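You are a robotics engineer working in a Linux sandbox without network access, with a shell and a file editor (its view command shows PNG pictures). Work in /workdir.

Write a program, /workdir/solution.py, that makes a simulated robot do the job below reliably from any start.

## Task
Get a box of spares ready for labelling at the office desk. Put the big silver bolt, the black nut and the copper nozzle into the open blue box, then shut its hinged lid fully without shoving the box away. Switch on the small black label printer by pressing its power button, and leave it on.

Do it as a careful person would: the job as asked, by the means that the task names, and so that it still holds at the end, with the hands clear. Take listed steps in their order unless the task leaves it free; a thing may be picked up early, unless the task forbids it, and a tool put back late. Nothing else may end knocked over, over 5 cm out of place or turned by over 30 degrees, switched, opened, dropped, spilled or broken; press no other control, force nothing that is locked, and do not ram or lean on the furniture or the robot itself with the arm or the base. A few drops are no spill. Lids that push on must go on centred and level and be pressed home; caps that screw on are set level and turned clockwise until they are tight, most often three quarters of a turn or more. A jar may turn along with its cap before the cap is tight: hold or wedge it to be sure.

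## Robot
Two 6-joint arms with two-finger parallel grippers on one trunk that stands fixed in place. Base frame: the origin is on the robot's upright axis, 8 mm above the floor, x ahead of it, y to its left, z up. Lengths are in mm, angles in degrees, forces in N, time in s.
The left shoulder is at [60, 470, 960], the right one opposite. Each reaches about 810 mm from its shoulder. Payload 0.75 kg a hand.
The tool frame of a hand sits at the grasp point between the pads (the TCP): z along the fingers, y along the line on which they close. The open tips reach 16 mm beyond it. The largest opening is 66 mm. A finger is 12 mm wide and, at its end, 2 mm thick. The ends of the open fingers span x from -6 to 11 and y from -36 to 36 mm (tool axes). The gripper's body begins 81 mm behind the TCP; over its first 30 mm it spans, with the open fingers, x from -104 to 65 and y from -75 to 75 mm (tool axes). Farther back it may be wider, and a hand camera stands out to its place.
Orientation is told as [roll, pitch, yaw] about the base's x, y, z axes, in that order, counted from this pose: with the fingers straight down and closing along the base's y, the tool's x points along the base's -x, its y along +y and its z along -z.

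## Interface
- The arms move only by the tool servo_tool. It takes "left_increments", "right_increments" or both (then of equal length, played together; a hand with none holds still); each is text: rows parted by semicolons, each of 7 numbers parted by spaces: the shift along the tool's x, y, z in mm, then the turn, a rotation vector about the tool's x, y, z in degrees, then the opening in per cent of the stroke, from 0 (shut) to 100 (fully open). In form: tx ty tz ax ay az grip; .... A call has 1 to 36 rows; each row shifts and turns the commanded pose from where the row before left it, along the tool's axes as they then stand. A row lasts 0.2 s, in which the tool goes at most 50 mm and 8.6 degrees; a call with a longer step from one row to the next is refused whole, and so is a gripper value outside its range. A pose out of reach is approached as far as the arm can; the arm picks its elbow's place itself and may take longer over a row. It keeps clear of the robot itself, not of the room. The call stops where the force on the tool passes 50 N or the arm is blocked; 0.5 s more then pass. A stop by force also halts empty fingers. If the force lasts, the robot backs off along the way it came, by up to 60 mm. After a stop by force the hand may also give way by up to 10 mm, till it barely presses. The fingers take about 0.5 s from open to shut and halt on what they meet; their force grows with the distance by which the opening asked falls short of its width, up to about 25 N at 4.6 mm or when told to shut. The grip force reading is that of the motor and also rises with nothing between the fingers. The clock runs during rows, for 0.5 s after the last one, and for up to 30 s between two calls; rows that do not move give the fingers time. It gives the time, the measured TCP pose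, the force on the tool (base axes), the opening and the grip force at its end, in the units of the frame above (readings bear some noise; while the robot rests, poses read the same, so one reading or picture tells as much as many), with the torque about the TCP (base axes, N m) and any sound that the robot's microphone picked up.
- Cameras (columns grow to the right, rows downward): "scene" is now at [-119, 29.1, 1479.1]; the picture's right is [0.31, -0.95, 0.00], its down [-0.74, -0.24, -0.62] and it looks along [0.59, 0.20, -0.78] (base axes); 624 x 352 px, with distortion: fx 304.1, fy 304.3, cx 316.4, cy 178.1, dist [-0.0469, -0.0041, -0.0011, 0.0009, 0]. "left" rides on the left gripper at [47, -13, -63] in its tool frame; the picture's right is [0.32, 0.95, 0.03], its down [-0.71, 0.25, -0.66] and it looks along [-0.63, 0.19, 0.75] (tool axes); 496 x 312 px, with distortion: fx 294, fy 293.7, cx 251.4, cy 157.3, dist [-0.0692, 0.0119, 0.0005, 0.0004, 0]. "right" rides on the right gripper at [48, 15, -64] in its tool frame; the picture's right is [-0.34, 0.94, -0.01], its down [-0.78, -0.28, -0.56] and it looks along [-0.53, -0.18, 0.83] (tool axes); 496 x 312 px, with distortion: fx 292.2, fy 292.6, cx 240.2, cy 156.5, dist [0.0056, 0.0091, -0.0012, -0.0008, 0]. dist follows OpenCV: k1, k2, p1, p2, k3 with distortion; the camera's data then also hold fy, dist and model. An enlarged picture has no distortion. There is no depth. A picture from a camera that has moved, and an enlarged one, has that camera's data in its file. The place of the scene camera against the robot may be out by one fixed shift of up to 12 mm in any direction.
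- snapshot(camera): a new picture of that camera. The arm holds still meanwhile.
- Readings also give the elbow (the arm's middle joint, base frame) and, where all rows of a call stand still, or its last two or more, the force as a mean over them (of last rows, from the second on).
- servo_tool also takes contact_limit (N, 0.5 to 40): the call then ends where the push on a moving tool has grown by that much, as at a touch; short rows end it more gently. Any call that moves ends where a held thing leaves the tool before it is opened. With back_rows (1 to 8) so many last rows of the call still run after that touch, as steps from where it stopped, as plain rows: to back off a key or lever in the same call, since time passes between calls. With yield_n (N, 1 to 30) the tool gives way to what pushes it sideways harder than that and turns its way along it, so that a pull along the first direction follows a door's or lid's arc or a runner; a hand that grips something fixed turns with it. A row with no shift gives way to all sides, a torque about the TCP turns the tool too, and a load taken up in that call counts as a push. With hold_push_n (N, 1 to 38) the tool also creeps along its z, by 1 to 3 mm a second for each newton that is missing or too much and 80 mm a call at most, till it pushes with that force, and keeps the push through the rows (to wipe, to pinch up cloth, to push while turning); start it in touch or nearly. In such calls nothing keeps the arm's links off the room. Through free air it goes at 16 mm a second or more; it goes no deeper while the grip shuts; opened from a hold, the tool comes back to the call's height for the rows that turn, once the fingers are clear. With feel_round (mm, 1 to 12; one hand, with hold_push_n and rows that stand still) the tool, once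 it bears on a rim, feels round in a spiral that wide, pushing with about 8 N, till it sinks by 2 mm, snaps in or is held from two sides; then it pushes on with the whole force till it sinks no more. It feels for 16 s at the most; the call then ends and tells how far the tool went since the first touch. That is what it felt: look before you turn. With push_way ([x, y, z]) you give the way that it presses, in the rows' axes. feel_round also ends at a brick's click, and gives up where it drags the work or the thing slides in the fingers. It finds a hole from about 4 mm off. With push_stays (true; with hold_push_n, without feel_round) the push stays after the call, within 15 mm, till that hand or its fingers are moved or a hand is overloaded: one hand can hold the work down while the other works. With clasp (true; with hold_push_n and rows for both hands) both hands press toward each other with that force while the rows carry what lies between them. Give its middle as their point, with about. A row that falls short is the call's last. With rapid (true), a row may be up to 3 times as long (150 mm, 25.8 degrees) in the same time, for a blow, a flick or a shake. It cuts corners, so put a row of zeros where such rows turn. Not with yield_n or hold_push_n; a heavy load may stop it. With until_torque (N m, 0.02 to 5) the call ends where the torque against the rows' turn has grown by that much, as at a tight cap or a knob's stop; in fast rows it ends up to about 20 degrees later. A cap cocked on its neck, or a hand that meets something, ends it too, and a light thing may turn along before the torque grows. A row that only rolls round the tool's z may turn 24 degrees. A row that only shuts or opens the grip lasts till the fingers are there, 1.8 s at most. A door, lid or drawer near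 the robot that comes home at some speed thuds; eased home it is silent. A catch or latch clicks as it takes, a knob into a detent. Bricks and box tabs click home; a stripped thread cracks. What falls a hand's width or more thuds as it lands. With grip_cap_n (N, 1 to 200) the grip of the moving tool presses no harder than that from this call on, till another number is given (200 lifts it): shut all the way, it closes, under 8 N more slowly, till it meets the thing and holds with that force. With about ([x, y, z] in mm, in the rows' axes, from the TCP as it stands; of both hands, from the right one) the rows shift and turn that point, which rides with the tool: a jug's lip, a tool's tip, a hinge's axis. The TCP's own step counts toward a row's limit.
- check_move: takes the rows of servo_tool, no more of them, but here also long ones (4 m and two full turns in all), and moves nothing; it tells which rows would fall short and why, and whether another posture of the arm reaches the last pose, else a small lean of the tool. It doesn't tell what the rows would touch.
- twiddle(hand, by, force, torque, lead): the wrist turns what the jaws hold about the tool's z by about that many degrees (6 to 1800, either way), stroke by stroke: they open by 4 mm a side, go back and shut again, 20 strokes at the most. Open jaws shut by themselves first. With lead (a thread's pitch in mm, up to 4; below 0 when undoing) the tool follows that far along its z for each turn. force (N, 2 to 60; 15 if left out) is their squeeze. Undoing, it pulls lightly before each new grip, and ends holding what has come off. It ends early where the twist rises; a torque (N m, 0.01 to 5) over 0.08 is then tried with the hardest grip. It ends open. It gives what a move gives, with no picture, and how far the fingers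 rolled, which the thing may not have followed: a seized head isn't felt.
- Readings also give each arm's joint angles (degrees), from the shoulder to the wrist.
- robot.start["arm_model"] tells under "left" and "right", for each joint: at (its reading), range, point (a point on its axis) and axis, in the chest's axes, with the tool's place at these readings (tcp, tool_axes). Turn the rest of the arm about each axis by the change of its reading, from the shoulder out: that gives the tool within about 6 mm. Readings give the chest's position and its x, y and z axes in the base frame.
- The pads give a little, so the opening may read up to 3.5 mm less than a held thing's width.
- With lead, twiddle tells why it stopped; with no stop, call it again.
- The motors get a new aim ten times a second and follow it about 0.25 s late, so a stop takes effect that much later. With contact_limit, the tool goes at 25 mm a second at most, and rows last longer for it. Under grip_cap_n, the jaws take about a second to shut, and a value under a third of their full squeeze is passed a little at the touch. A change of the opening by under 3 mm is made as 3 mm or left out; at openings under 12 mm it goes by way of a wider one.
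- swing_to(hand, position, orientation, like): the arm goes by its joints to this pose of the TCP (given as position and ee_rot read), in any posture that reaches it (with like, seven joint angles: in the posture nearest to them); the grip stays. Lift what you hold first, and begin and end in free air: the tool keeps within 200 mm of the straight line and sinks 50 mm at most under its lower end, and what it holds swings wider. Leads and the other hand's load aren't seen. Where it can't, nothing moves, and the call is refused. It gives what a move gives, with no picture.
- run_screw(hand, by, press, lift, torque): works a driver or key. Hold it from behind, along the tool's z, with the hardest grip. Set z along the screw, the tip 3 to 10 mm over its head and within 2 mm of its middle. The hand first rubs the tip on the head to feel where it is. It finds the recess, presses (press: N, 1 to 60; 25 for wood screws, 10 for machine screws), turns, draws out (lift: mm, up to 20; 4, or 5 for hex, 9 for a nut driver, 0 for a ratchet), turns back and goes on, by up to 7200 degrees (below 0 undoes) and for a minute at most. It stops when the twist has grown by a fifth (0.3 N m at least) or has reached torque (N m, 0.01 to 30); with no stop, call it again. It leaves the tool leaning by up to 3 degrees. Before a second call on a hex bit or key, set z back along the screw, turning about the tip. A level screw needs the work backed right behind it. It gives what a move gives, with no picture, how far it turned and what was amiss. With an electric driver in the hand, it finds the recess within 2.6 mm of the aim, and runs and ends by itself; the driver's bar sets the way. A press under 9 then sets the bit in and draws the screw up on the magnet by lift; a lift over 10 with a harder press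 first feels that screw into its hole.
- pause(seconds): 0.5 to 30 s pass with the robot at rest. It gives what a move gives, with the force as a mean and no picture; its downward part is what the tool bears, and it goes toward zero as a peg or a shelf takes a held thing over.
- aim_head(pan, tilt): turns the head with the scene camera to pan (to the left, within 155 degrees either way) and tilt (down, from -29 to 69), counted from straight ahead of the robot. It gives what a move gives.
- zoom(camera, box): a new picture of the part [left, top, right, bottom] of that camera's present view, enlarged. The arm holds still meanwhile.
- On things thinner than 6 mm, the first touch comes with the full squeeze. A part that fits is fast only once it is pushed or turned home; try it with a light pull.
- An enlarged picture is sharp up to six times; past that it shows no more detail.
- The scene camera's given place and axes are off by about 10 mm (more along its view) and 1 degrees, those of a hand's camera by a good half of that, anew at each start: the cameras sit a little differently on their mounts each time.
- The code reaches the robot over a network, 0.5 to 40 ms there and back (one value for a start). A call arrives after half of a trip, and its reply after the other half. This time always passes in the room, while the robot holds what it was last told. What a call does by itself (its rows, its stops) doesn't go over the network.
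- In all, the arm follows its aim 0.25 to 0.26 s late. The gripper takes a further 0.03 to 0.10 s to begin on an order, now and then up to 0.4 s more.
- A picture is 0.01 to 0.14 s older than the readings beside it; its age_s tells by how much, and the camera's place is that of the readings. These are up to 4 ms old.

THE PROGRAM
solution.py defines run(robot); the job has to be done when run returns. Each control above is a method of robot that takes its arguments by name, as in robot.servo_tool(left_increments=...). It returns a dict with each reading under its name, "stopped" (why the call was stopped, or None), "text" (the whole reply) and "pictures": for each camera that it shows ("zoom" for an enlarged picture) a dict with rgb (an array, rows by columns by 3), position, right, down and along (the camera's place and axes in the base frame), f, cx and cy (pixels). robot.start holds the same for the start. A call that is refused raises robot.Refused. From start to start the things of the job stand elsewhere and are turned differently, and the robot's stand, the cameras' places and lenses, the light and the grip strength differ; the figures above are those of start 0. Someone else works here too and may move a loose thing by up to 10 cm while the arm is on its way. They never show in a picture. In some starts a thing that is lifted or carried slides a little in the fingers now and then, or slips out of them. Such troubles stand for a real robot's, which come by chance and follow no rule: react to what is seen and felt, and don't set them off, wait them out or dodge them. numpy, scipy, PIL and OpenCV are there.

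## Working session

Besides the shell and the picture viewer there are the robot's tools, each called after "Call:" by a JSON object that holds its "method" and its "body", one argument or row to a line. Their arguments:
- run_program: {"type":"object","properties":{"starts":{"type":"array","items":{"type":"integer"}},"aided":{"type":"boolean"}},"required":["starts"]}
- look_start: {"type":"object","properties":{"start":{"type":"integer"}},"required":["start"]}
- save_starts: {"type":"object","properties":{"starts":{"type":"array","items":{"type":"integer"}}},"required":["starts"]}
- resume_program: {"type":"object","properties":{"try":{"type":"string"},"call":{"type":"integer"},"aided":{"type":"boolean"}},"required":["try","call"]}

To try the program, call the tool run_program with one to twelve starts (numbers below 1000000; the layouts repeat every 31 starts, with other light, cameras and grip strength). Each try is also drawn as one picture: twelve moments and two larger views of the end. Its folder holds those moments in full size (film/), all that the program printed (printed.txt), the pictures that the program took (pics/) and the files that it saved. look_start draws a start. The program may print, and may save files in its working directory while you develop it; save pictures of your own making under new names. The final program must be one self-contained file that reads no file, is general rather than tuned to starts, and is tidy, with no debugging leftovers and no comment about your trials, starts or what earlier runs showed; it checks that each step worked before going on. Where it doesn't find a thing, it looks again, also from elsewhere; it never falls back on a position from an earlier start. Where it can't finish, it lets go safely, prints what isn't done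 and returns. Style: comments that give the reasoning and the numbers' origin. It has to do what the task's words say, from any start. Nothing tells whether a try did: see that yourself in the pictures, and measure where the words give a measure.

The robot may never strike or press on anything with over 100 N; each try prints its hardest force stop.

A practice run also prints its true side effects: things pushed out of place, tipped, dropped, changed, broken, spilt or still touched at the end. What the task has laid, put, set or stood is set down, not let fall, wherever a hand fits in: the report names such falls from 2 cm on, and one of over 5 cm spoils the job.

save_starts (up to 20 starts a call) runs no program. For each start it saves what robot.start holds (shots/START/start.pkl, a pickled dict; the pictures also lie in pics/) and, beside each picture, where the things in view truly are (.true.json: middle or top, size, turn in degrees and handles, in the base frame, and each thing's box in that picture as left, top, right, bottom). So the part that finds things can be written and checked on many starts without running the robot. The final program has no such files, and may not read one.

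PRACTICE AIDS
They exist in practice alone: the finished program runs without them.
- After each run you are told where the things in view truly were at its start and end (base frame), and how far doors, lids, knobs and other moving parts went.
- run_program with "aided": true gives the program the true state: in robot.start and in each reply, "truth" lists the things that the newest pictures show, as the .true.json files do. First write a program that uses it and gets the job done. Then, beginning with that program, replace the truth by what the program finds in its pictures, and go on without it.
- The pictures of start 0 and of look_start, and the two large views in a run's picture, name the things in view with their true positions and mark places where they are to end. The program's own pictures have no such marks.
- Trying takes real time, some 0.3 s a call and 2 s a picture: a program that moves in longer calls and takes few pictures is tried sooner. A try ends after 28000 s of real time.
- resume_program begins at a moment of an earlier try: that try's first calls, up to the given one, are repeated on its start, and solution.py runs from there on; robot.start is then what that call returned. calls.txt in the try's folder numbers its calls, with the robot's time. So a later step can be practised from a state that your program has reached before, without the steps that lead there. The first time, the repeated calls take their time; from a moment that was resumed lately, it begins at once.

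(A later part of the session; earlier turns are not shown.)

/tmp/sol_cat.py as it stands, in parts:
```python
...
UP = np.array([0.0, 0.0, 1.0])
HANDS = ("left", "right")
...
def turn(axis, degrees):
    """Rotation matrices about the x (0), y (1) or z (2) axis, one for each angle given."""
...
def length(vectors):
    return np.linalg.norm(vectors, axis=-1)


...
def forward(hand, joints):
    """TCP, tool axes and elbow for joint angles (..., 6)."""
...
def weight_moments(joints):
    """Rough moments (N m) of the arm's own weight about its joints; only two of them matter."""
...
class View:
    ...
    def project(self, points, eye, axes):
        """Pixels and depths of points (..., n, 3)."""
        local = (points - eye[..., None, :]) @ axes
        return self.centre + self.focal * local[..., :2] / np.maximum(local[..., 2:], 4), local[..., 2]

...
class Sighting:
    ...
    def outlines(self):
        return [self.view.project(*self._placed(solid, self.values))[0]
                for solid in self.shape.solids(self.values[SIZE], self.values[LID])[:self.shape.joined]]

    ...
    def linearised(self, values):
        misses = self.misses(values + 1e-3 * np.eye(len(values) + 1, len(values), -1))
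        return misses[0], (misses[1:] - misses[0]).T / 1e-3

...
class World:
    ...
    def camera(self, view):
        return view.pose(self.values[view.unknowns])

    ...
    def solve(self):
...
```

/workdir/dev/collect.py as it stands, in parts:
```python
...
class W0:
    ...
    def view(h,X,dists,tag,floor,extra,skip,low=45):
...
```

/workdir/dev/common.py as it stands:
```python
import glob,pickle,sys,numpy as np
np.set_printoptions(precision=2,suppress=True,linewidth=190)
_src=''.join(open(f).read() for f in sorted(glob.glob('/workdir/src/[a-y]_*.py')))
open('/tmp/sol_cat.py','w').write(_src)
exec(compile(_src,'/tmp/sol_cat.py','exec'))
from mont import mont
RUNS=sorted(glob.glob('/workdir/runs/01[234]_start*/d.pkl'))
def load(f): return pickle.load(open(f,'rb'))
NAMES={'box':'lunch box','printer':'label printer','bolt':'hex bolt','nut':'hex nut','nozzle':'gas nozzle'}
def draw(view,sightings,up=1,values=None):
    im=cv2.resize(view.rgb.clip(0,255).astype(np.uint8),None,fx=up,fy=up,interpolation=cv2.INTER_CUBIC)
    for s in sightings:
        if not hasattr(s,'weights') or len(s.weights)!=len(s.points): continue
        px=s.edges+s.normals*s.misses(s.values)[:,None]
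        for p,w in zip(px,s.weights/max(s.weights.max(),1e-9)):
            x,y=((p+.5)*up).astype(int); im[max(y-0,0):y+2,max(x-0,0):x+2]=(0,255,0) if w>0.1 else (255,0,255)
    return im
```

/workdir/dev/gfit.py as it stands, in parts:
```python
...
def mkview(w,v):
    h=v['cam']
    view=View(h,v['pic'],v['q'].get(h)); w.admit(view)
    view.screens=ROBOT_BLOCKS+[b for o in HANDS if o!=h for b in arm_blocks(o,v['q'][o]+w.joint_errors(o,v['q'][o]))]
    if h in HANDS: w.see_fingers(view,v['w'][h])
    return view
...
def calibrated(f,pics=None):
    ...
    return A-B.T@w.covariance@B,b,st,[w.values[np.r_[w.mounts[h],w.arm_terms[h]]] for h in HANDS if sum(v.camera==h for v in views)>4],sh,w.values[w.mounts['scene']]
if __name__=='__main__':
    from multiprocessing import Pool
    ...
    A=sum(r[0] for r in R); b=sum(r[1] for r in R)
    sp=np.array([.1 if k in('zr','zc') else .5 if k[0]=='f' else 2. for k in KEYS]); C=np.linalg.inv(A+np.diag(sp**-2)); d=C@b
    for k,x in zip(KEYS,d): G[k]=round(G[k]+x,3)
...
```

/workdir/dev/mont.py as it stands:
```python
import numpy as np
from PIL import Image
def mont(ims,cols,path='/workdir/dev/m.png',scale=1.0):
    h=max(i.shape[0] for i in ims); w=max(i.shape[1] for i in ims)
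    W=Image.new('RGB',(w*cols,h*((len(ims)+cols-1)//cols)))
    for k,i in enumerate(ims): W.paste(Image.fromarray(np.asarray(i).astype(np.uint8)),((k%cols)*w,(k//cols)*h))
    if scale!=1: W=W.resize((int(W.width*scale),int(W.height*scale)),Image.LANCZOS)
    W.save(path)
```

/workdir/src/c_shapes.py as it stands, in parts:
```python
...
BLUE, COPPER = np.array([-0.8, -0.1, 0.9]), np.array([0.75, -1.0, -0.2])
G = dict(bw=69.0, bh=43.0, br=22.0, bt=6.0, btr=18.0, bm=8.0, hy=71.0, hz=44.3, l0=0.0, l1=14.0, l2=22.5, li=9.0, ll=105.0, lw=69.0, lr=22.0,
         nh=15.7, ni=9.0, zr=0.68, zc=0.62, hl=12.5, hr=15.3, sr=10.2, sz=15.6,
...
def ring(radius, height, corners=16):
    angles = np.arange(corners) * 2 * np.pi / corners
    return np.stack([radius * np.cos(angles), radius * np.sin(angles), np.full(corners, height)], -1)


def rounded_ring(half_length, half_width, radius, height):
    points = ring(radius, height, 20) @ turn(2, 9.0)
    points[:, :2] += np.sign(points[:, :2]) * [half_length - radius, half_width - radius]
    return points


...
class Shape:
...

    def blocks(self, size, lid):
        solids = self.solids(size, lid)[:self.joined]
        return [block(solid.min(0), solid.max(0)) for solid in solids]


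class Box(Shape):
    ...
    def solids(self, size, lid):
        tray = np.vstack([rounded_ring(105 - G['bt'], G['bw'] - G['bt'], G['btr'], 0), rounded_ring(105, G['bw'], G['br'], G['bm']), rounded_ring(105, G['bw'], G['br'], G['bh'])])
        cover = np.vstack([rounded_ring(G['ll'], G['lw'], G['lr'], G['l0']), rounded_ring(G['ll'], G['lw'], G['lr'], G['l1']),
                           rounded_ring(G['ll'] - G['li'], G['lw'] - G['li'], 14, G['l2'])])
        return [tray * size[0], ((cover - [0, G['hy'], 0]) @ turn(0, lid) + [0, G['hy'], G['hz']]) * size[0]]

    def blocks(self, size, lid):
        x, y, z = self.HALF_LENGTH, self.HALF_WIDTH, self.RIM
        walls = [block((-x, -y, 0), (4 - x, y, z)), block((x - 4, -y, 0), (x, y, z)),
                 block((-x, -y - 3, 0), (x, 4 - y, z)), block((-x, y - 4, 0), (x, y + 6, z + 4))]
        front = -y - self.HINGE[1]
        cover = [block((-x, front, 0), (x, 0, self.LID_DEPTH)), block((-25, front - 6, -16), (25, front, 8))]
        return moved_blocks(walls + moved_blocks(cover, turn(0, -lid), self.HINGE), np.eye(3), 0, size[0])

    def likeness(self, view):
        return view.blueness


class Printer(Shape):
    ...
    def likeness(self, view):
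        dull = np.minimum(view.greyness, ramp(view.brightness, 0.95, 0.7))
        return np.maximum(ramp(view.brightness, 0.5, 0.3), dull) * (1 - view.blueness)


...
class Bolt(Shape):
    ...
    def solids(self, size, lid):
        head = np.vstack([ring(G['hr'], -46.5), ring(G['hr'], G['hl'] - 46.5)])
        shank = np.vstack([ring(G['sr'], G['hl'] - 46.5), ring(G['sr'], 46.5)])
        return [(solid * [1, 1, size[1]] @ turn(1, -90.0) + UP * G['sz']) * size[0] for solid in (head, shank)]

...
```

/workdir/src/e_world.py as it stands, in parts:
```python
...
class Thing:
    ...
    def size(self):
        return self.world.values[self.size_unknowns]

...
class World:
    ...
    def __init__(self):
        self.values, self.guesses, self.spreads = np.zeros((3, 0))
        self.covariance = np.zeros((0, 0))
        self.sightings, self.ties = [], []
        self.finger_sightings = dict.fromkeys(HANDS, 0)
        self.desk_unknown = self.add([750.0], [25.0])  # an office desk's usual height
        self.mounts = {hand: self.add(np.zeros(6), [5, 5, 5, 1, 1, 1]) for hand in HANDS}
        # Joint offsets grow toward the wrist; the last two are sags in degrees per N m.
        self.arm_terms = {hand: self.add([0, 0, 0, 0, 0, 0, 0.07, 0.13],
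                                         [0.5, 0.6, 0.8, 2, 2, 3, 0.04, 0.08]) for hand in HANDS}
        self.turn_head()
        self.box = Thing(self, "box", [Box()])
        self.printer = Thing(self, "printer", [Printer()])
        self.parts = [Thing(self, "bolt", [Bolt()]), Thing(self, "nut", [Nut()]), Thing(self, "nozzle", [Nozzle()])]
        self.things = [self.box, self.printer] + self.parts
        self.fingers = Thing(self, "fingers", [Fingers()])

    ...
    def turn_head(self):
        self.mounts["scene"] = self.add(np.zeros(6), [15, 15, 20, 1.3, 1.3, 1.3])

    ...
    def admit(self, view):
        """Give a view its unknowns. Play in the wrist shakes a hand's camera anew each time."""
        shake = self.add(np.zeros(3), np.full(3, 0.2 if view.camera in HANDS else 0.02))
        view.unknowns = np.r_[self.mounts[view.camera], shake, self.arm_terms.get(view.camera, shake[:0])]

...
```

View /workdir/dev/m.png

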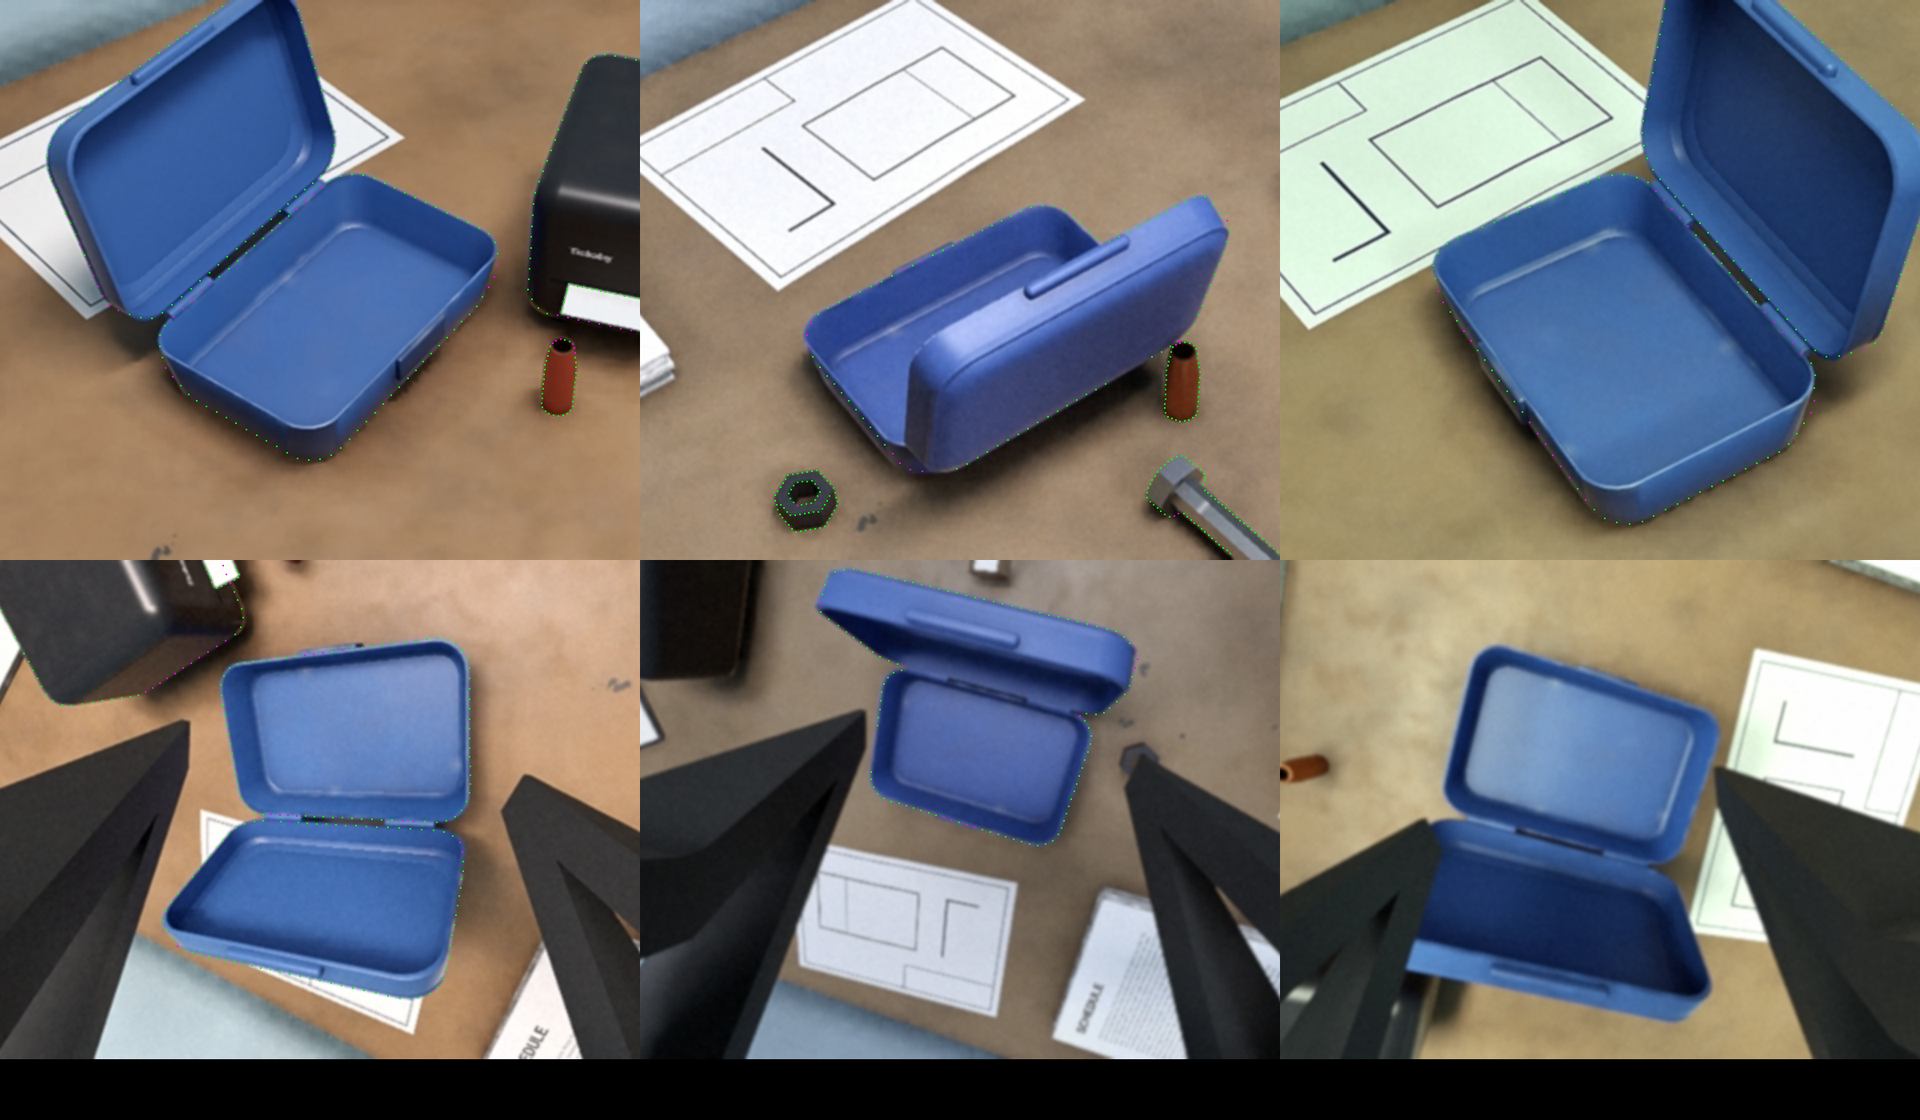

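```bash
cd /workdir/src && python - <<'E'
import json
s=open('c_shapes.py').read()
a=s.index("        tray = np.vstack("); b=s.index("    def blocks(self, size, lid):\n        x, y, z")
s=s[:a]+'''        tray = np.vstack([rounded_ring(G['bl'] - i, G['bw'] - i, G['br'] - i * G['bk'], z) for i, z in ((G['bt'], 0), (G['bm'], 7), (0, G['bh']))])
        cover = np.vstack([rounded_ring(G['ll'] - i, G['lw'] - i, G['lr'] - i * G['bk'], z) for i, z in ((0, G['l0']), (G['lm'], G['l1']), (G['li'], G['l2']))])
        return [tray * size[0], ((cover - [0, G['lc'], 0]) @ turn(0, lid) + self.HINGE) * size[0]]

    def shows(self, index, points, eye):
        """Latch and hinge stand out from the plain outline."""
        return (np.abs(points[:, 0]) > 38) & (length((points - self.HINGE)[:, 1:]) > 10)

'''+s[b:]
a=s.index("        head = np.vstack("); b=s.index("    def likeness(self, view):\n        return np.maximum(view.greyness, 0.5")
s=s[:a]+'''        head = np.vstack([ring(G['hr'], -G['hl0'], 6), ring(G['hr'], G['hl'] - 46.5, 6)]) @ turn(2, G['hrl'] * 3)
        shank = np.vstack([ring(G['sr'], G['hl'] - 46.5), ring(G['sr'], G['sl'])])
        return [(solid * [1, 1, size[1]] @ turn(1, -90.0 - G['st']) + UP * G['sz']) * size[0] for solid in (head, shank)]

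'''+s[b:]
s=s.replace("G = dict(bw=69.0,","G = dict(bl=105., bk=.5, lm=3., lc=72., hl0=46.5, hrl=0., sl=46.5, st=3., bw=69.0,").replace("btr=18.0, ","").replace("hy=71.0, hz=44.3, ","")
open('c_shapes.py','w').write(s)
G=json.load(open('../dev/G.json'))
for k in('btr','hy','hz'): G.pop(k)
G.update(bt=11,bm=5,l0=0,l1=21,l2=29,ll=105,lw=69,hrl=0,hr=17)
json.dump(G,open('../dev/G.json','w'))
s=open('e_world.py').read()
s=s.replace("[5, 5, 5, 1, 1, 1]","[4, 4, 8, 0.6, 0.6, 0.6]").replace("0.07, 0.13]","0.04, 0.06]").replace("[0.5, 0.6, 0.8, 2, 2, 3, 0.04, 0.08]","[0.9, 0.9, 0.9, 2.2, 2.2, 2.5, 0.05, 0.1]").replace("0.2 if view.camera","0.25 if view.camera").replace("[15, 15, 20, 1.3, 1.3, 1.3]","[12, 12, 16, 0.9, 0.9, 0.9]")
open('e_world.py','w').write(s)
E
cd ../dev; sed -i "s/if k in('zr','zc')/if k in('zr','zc','bk')/" gfit.py; for i in 1 2 3 4; do python gfit.py >/dev/null; done; python gfit.py; cat > v4.py <<'E'
from gfit import *
ims=[]
def crop(v,name):
    s=[s for s in v.got if s.name==name]
    im=draw(v,s,2); c=(np.vstack(s[0].outlines()).mean(0) if s else v.size/2*[1,.8])*2
    return cv2.getRectSubPix(im,(380,330),tuple(c))
for i in range(12):
    w,views=calibrated(RUNS[i])
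    ims+=[crop(v,'bolt') for v in views if v.tag=='hex bolt']
mont(ims,6,scale=.75)
E
python v4.py
```

```text
bl=105.6(+0.0) bk=0.4(+0.0) lm=3.1(+0.0) lc=72.0(-0.1) hl0=46.4(-0.2) hrl=-6.4(-2.0) sl=46.3(-0.1) st=3.7(+0.1) bw=69.8(+0.1) bh=41.7(-0.2) br=25.9(+0.1) bt=8.9(+0.0) bm=6.4(+0.3) l0=0.7(+0.0) l1=23.5(-0.1) l2=28.7(+0.0) li=10.7(+0.1) ll=105.0(-0.0) lw=69.2(+0.1) lr=25.5(+0.1) nh=15.2(-0.0) ni=9.0(+0.0) zr=0.8(-0.0) zc=0.6(-0.0) hl=14.0(-0.3) hr=17.0(+0.3) sr=9.0(+0.1) sz=13.0(+0.1) pw=64.1(+0.0) pd=84.8(-0.0) p0=13.0(-0.0) p1=129.7(+0.1) pr=18.8(+0.0) ux=35.2(-0.0) uy=88.8(-0.0) uz=83.8(-0.0) ur=7.0(+0.0) ax=33.1(+0.0) ay=105.5(-0.0) az0=56.5(-0.0) az1=47.1(-0.0) ax0=-0.0(+0.0) fx0=-2.2(+0.0) fx1=7.8(+0.0) ft=1.9(-0.0) fX0=-18.5(+0.1) fX1=17.0(+0.0) fT=22.1(+0.0) fy0=0.4(-0.0) fy1=4.8(-0.0)
[('Boltl', 39, [0.85, 12.64, -0.05]), ('Bolts', 44, [0.89, 9.19, 0.03]), ('Boxl', 57, [0.9, 12.83, -0.04]), ('Boxs', 43, [0.87, 8.78, -0.02]), ('Fingersl', 51, [0.93, 6.18, -0.0]), ('Nozzlel', 44, [0.81, 9.65, -0.28]), ('Nozzles', 46, [0.89, 8.04, -0.18]), ('Nutl', 33, [0.89, 7.03, 0.1]), ('Nuts', 40, [0.96, 2.95, 0.14]), ('Printerl', 39, [0.85, 9.9, -0.04]), ('Printers', 23, [0.87, 6.31, -0.08])]
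arm mean [ 0.23  0.58 -3.35  0.01 -0.04  0.   -0.27 -0.28  0.2   0.48 -0.11  0.71  0.02 -0.  ] 
 std [3.38 4.06 7.69 0.28 0.31 0.43 0.82 0.67 0.53 2.1  1.48 1.73 0.04 0.1 ]
shake [0.17 0.26 0.16] scene [-0.93  2.84 -1.01  0.05 -0.12 -0.07] [ 7.63  7.53 12.22  0.54  0.63  0.45]
```

View /workdir/dev/m.png

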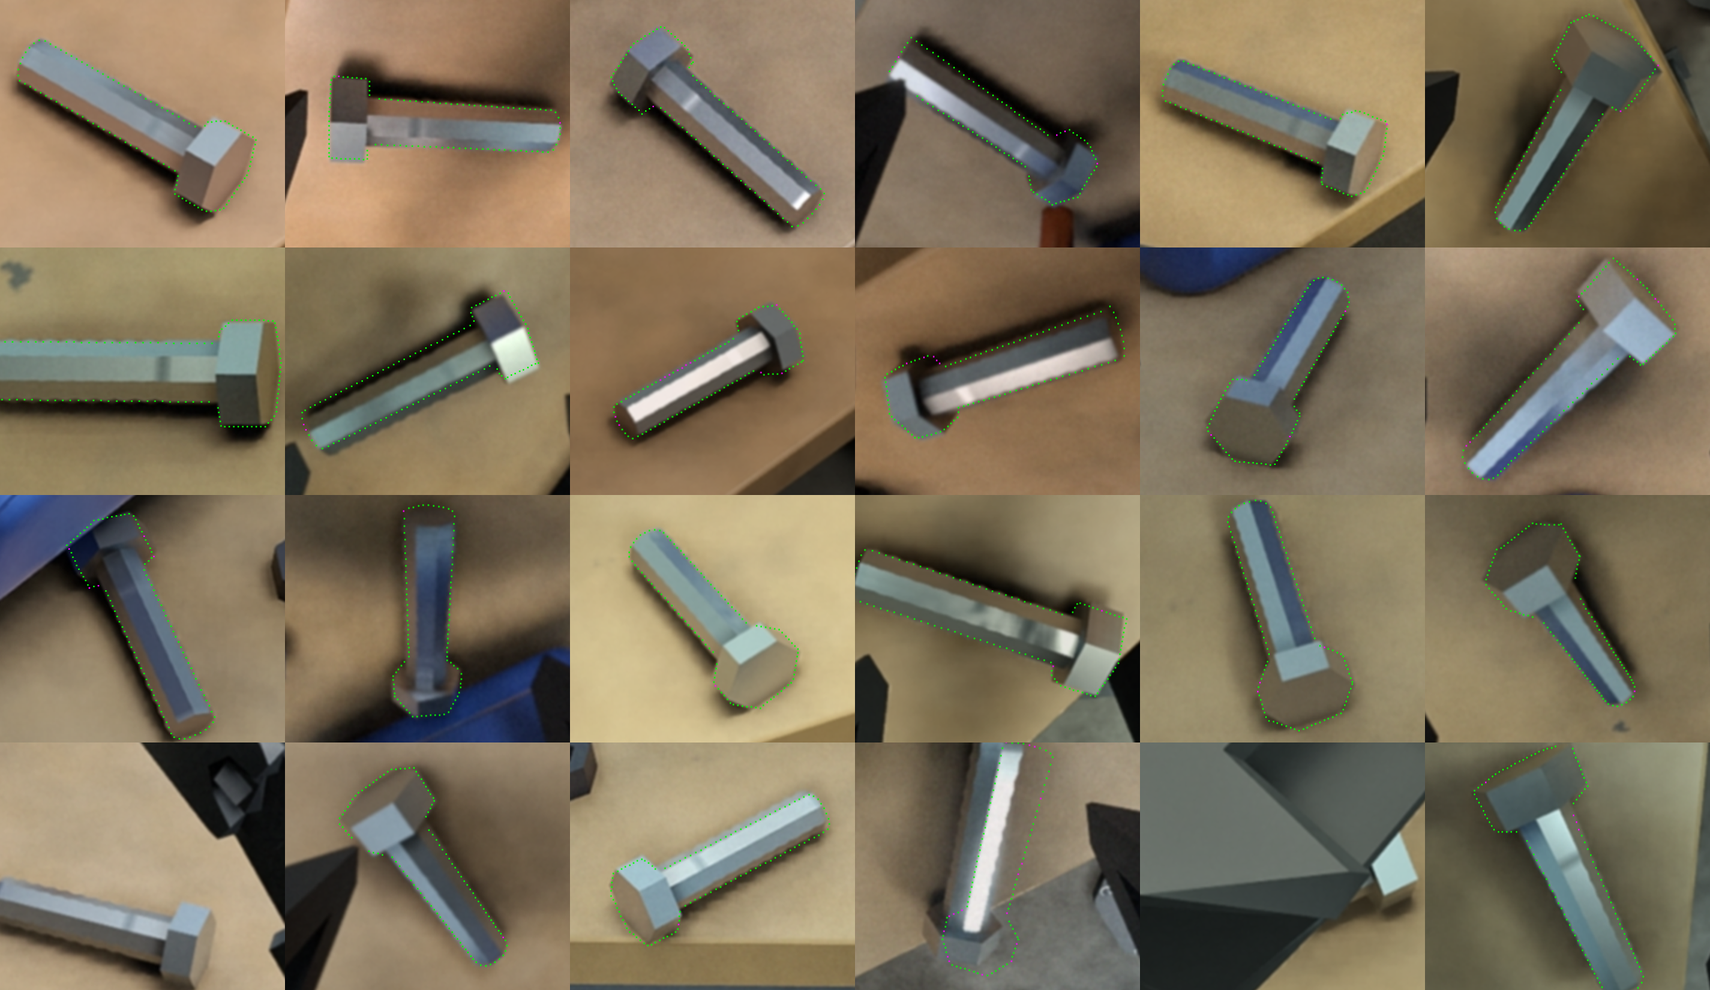

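```bash
cd /workdir/dev && python - <<'E'
import json
G=json.load(open('G.json')); G['hrl']=-10; json.dump(G,open('G.json','w'))
E
for i in 1 2; do python gfit.py >/dev/null; done; python gfit.py | head -2
cat > evid.py <<'E'
from gfit import *
import common,copy
from multiprocessing import Pool
def wrist_m(hand,q):
    def z(q):
        t,a,_=forward(hand,q); return (t+a@np.array([-15,0,-120.]))[...,2]
    return -(z(q+1e-2*np.eye(6))-z(q))/np.radians(1e-2)/100
def feats(hand,q,prev):
    m=wrist_m(hand,q); F={}
    E=np.eye(6)
    F['off']=E*[.9,.9,.9,2.2,2.2,2.5]
    F['sag']=(E*weight_moments(q))[1:3]*[[.05],[.1]]
    F['wsag']=(E*m)[3:]*.5
    F['wplay']=(E*np.tanh(m*8))[3:]*.3
    F['slope']=E*np.radians(q)*.5
    F['ecc']=np.vstack([E*np.sin(np.radians(q)),E*np.cos(np.radians(q))])*.5
    F['ecc2']=np.vstack([E*np.sin(2*np.radians(q)),E*np.cos(2*np.radians(q))])*.2
    F['head']=E*np.sign(q-prev)*.15
    return F
def job(f):
    w,views=calibrated(f); n=len(w.values); rows=[];rhs=[];ex=[]
    hv=[v for v in views if v.camera!='scene']
    for s,u in w.sightings:
        if isinstance(s.shape,Bolt): continue
        m,J=s.linearised(w.values[u]); R=np.zeros((len(m),n)); R[:,u]=J; sw=np.sqrt(s.weights)
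        rows.append(R*sw[:,None]); rhs.append((R@(w.values-w.guesses)-m)*sw)
        if s.view.camera!='scene':
            i=hv.index(s.view); ex.append((i,s.view.camera,J[:,18:24]*sw[:,None],J[:,9:12]*sw[:,None],J[:,15:18]*sw[:,None],feats(s.view.camera,s.view.readings,hv[i-1].readings)))
        else: ex.append(None)
    for last,new,wt,sl in w.ties:
        R=np.zeros((5,n)); R[range(5),new]=1/sl; R[range(5),last]=-1/sl; rows.append(R); rhs.append(wt/sl-R@w.guesses); ex.append(None)
    sp=w.spreads.copy()
    for h in HANDS: sp[w.arm_terms[h]]=0
    for v in hv: sp[v.unknowns[6:9]]=0
    return [r*sp for r in rows],rhs,ex,len(hv)
def ev(R,use,shake=0,shift=0,jit=np.zeros(6)):
    tot=[]
    for rows,rhs,ex,nv in R:
        M=[]
        k=sum(len(next(e for e in ex if e)[5][u]) for u in use)
        for r,e in zip(rows,ex):
            X=np.zeros((len(r),2*k+12*nv))
            if e:
                i,h,Jq,Jt,Jr,F=e; o=k*HANDS.index(h); X[:,o:o+k]=Jq@np.vstack([F[u]*c for u,c in use.items()]).T
                X[:,2*k+12*i:2*k+12*i+12]=np.c_[Jq*jit,Jt*shift,Jr*shake]
            M.append(np.c_[r,X])
        M=np.vstack(M); y=np.concatenate(rhs); N=M.T@M+np.eye(M.shape[1]); g=M.T@y
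        tot.append(y@y-g@np.linalg.solve(N,g)+np.linalg.slogdet(N)[1])
    return np.array(tot)
if __name__=='__main__':
    with Pool(2) as p: R=p.map(job,RUNS)
    pickle.dump(R,open('/tmp/R.pkl','wb'))
    base=ev(R,dict(off=1,sag=1),.25)
    def t(*a,**k): d=ev(R,*a,**k)-base; print(a,k,round(d.sum()),np.median(d).round(1))
    t(dict(off=1),.25); t(dict(off=1,sag=2),.25); t(dict(off=1,sag=1),.15); t(dict(off=1,sag=1),.4); t(dict(off=1,sag=1),.25,1.); t(dict(off=1,sag=1),.25,.5)
    for j in(.1,.2): t(dict(off=1,sag=1),jit=np.full(6,j))
    t(dict(off=1,sag=1),jit=np.array([.1,.1,.1,.3,.3,.3]))
    for u in('wsag','wplay','slope','ecc','ecc2','head'): t({'off':1,'sag':1,u:1},.2,.5)
E
python evid.py
```

```text
bl=105.6(+0.0) bk=0.4(+0.0) lm=3.1(+0.0) lc=72.1(+0.0) hl0=45.9(-0.0) hrl=-10.0(+0.0) sl=46.3(-0.0) st=3.9(+0.0) bw=69.9(+0.1) bh=41.7(-0.1) br=26.1(+0.1) bt=9.3(+0.2) bm=7.0(+0.1) l0=0.6(-0.1) l1=23.6(-0.1) l2=28.7(-0.1) li=10.8(+0.0) ll=105.0(-0.0) lw=69.1(+0.0) lr=25.6(+0.1) nh=15.2(+0.0) ni=9.0(+0.0) zr=0.8(-0.0) zc=0.6(+0.0) hl=13.3(-0.0) hr=17.6(+0.0) sr=9.0(+0.0) sz=13.1(+0.0) pw=64.1(+0.0) pd=84.8(+0.0) p0=13.1(-0.0) p1=129.7(+0.0) pr=18.8(+0.0) ux=35.2(-0.1) uy=88.9(+0.0) uz=83.8(-0.0) ur=7.1(+0.0) ax=33.1(+0.0) ay=105.5(+0.1) az0=56.5(-0.0) az1=47.2(-0.0) ax0=-0.1(-0.0) fx0=-2.2(+0.0) fx1=7.8(+0.0) ft=1.7(-0.1) fX0=-18.5(+0.0) fX1=17.0(-0.0) fT=22.0(-0.0) fy0=0.3(-0.1) fy1=4.7(-0.1)
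[('Boltl', 39, [0.89, 9.57, -0.09]), ('Bolts', 44, [0.93, 5.01, 0.02]), ('Boxl', 57, [0.9, 12.53, -0.03]), ('Boxs', 43, [0.87, 9.3, -0.03]), ('Fingersl', 51, [0.93, 6.35, -0.0]), ('Nozzlel', 43, [0.81, 9.08, -0.28]), ('Nozzles', 46, [0.89, 7.88, -0.17]), ('Nutl', 33, [0.88, 7.09, 0.1]), ('Nuts', 40, [0.96, 2.95, 0.15]), ('Printerl', 39, [0.86, 9.1, -0.03]), ('Printers', 23, [0.87, 6.31, -0.08])]
({'off': 1}, 0.25) {} 113 5.6
({'off': 1, 'sag': 2}, 0.25) {} 3 0.9
({'off': 1, 'sag': 1}, 0.15) {} 72 -7.2
({'off': 1, 'sag': 1}, 0.4) {} 70 10.8
({'off': 1, 'sag': 1}, 0.25, 1.0) {} -218 6.1
({'off': 1, 'sag': 1}, 0.25, 0.5) {} -271 -4.2
({'off': 1, 'sag': 1},) {'jit': array([0.1, 0.1, 0.1, 0.1, 0.1, 0.1])} 252 7.2
({'off': 1, 'sag': 1},) {'jit': array([0.2, 0.2, 0.2, 0.2, 0.2, 0.2])} 237 18.4
({'off': 1, 'sag': 1},) {'jit': array([0.1, 0.1, 0.1, 0.3, 0.3, 0.3])} 219 18.1
({'off': 1, 'sag': 1, 'wsag': 1}, 0.2, 0.5) {} -400 -6.7
({'off': 1, 'sag': 1, 'wplay': 1}, 0.2, 0.5) {} -369 -3.5
({'off': 1, 'sag': 1, 'slope': 1}, 0.2, 0.5) {} -375 0.4
({'off': 1, 'sag': 1, 'ecc': 1}, 0.2, 0.5) {} -384 0.5
({'off': 1, 'sag': 1, 'ecc2': 1}, 0.2, 0.5) {} -414 -3.1
({'off': 1, 'sag': 1, 'head': 1}, 0.2, 0.5) {} -368 -1.3
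```

```bash
cd /workdir/dev && cat > evid2.py <<'E'
from evid import *
R=load('/tmp/R.pkl')
base=ev(R,dict(off=1,sag=1),.15,.5)
def t(*a,**k): d=ev(R,*a,**k)-base; print(a,k,d.round().astype(int),np.median(d).round(1))
t(dict(off=1,sag=1),.15); t(dict(off=1,sag=1),.08,.3); t(dict(off=1,sag=1),.04,.3)
for u in('wsag','wplay','slope','ecc','ecc2','head'): t({'off':1,'sag':1,u:.6},.08,.3)
E
python evid2.py
```

```text
({'off': 1, 'sag': 1}, 0.15) {} [ 18   7  -1  57   8   6 -10  -1  -3   0 239  -6  12  22] 6.4
({'off': 1, 'sag': 1}, 0.08, 0.3) {} [-11  -2  -7  97 -12 -15 -15  -8  -4 -11 158 -10   7  44] -7.5
({'off': 1, 'sag': 1}, 0.04, 0.3) {} [-15  -1  -3 156 -11 -20 -19  -9   1 -15 312 -10  20 108] -6.0
({'off': 1, 'sag': 1, 'wsag': 0.6}, 0.08, 0.3) {} [-13  -6 -13  18 -17 -14 -13  -8  -9 -10  41  -9   3  12] -9.1
({'off': 1, 'sag': 1, 'wplay': 0.6}, 0.08, 0.3) {} [-10  -4  -7  25 -14 -11 -10  -5  -6  -6  33  -7   1  -2] -6.3
({'off': 1, 'sag': 1, 'slope': 0.6}, 0.08, 0.3) {} [-16   0  -8  -3 -10  -6  -7  -4   1  -5 -31  -2  -3 -26] -5.3
({'off': 1, 'sag': 1, 'ecc': 0.6}, 0.08, 0.3) {} [-15  -3  -8 -22 -10  -5  -6  -4  -2  -5 -56  -1  -4 -34] -5.7
({'off': 1, 'sag': 1, 'ecc2': 0.6}, 0.08, 0.3) {} [-15  -4 -11  -1 -12  -8 -10  -8  -7  -8 -61  -5  -7 -25] -7.8
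({'off': 1, 'sag': 1, 'head': 0.6}, 0.08, 0.3) {} [-20  -2 -12  49 -10  -5  -7  -1   0  -4 -42  -3   2 -34] -4.2
```

```bash
cd /workdir/dev && ls ../runs/013_start147 ../runs/013_start147/film | head -40; cat > v5.py <<'E'
from gfit import *
ims=[]
for i in (0,1,8,12):
    w,views=calibrated(RUNS[i]); D=load(RUNS[i]); v=mkview(w,D['views'][0]); eye,axes=w.camera(v)
    xs,ys=np.meshgrid(np.arange(350,-250,-2.),np.arange(800,-800,-2.),indexing='ij')
    P=np.dstack([xs,ys,np.full(xs.shape,833.)]); px=v.project(P.reshape(-1,3),eye,axes)[0].reshape(*xs.shape,2)
    im=(255*(cv2.remap(v.rgb,np.float32(px),None,1)/255)**.6).astype(np.uint8)
    for x in(100,200): im[(350-x)//2,::4]=(255,0,0)
    for y in(-600,-500,0,500,600): im[::4,(800-y)//2]=(255,0,0)
    ims.append(im)
mont(ims,2)
E
python v5.py
```

```text
../runs/013_start147:
calls.txt
d.pkl
film
film.png
log.txt
pics
printed.txt
solution.py

../runs/013_start147/film:
00_0s.png
01_8s.png
02_15s.png
03_23s.png
04_30s.png
05_40s.png
06_40s.png
07_45s.png
08_53s.png
09_58s.png
10_65s.png
11_69s.png
```

View /workdir/dev/m.png

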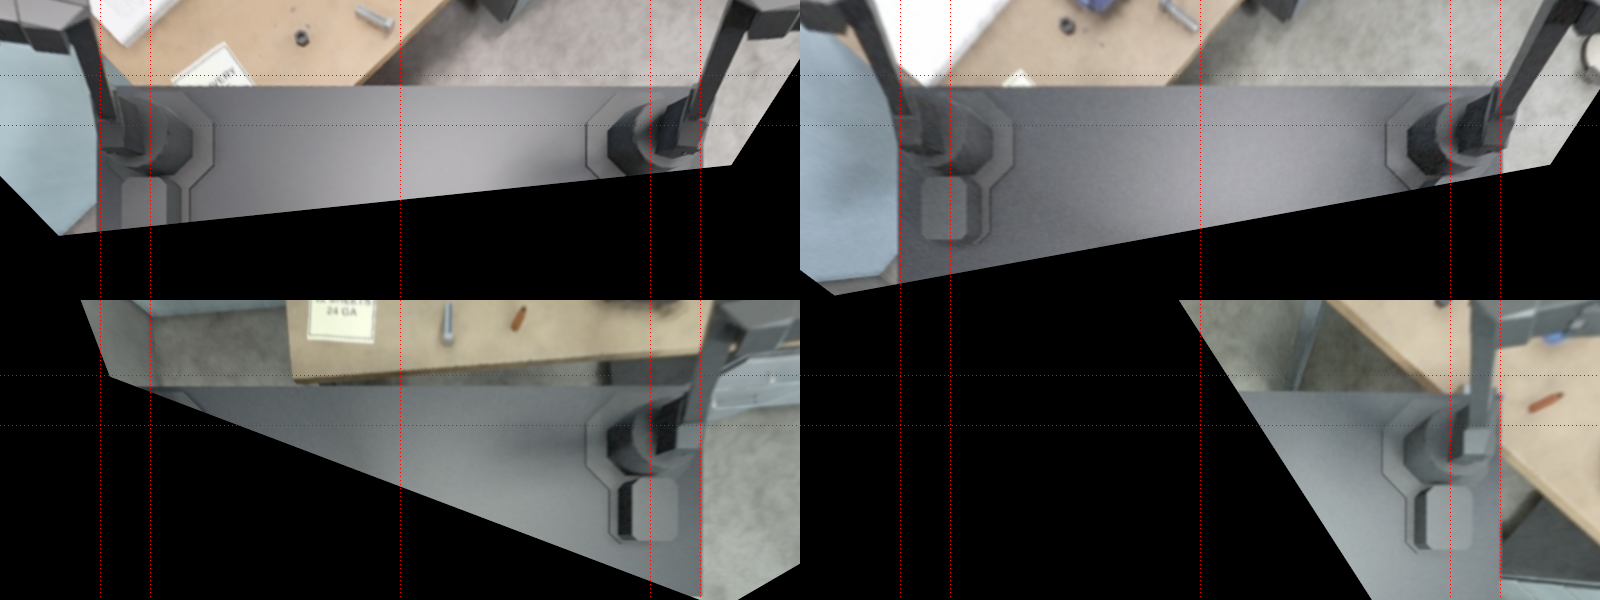

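```bash
cd /workdir/dev && python -c "
from mont import *
import glob
mont([np.array(Image.open(sorted(glob.glob(f'/workdir/runs/013_start{s}/film/*'))[k]).convert('RGB')) for s,k in((147,1),(128,1),(139,1),(132,1),(141,1),(146,1))],3,scale=.8)"
```

```text
(no output)
```

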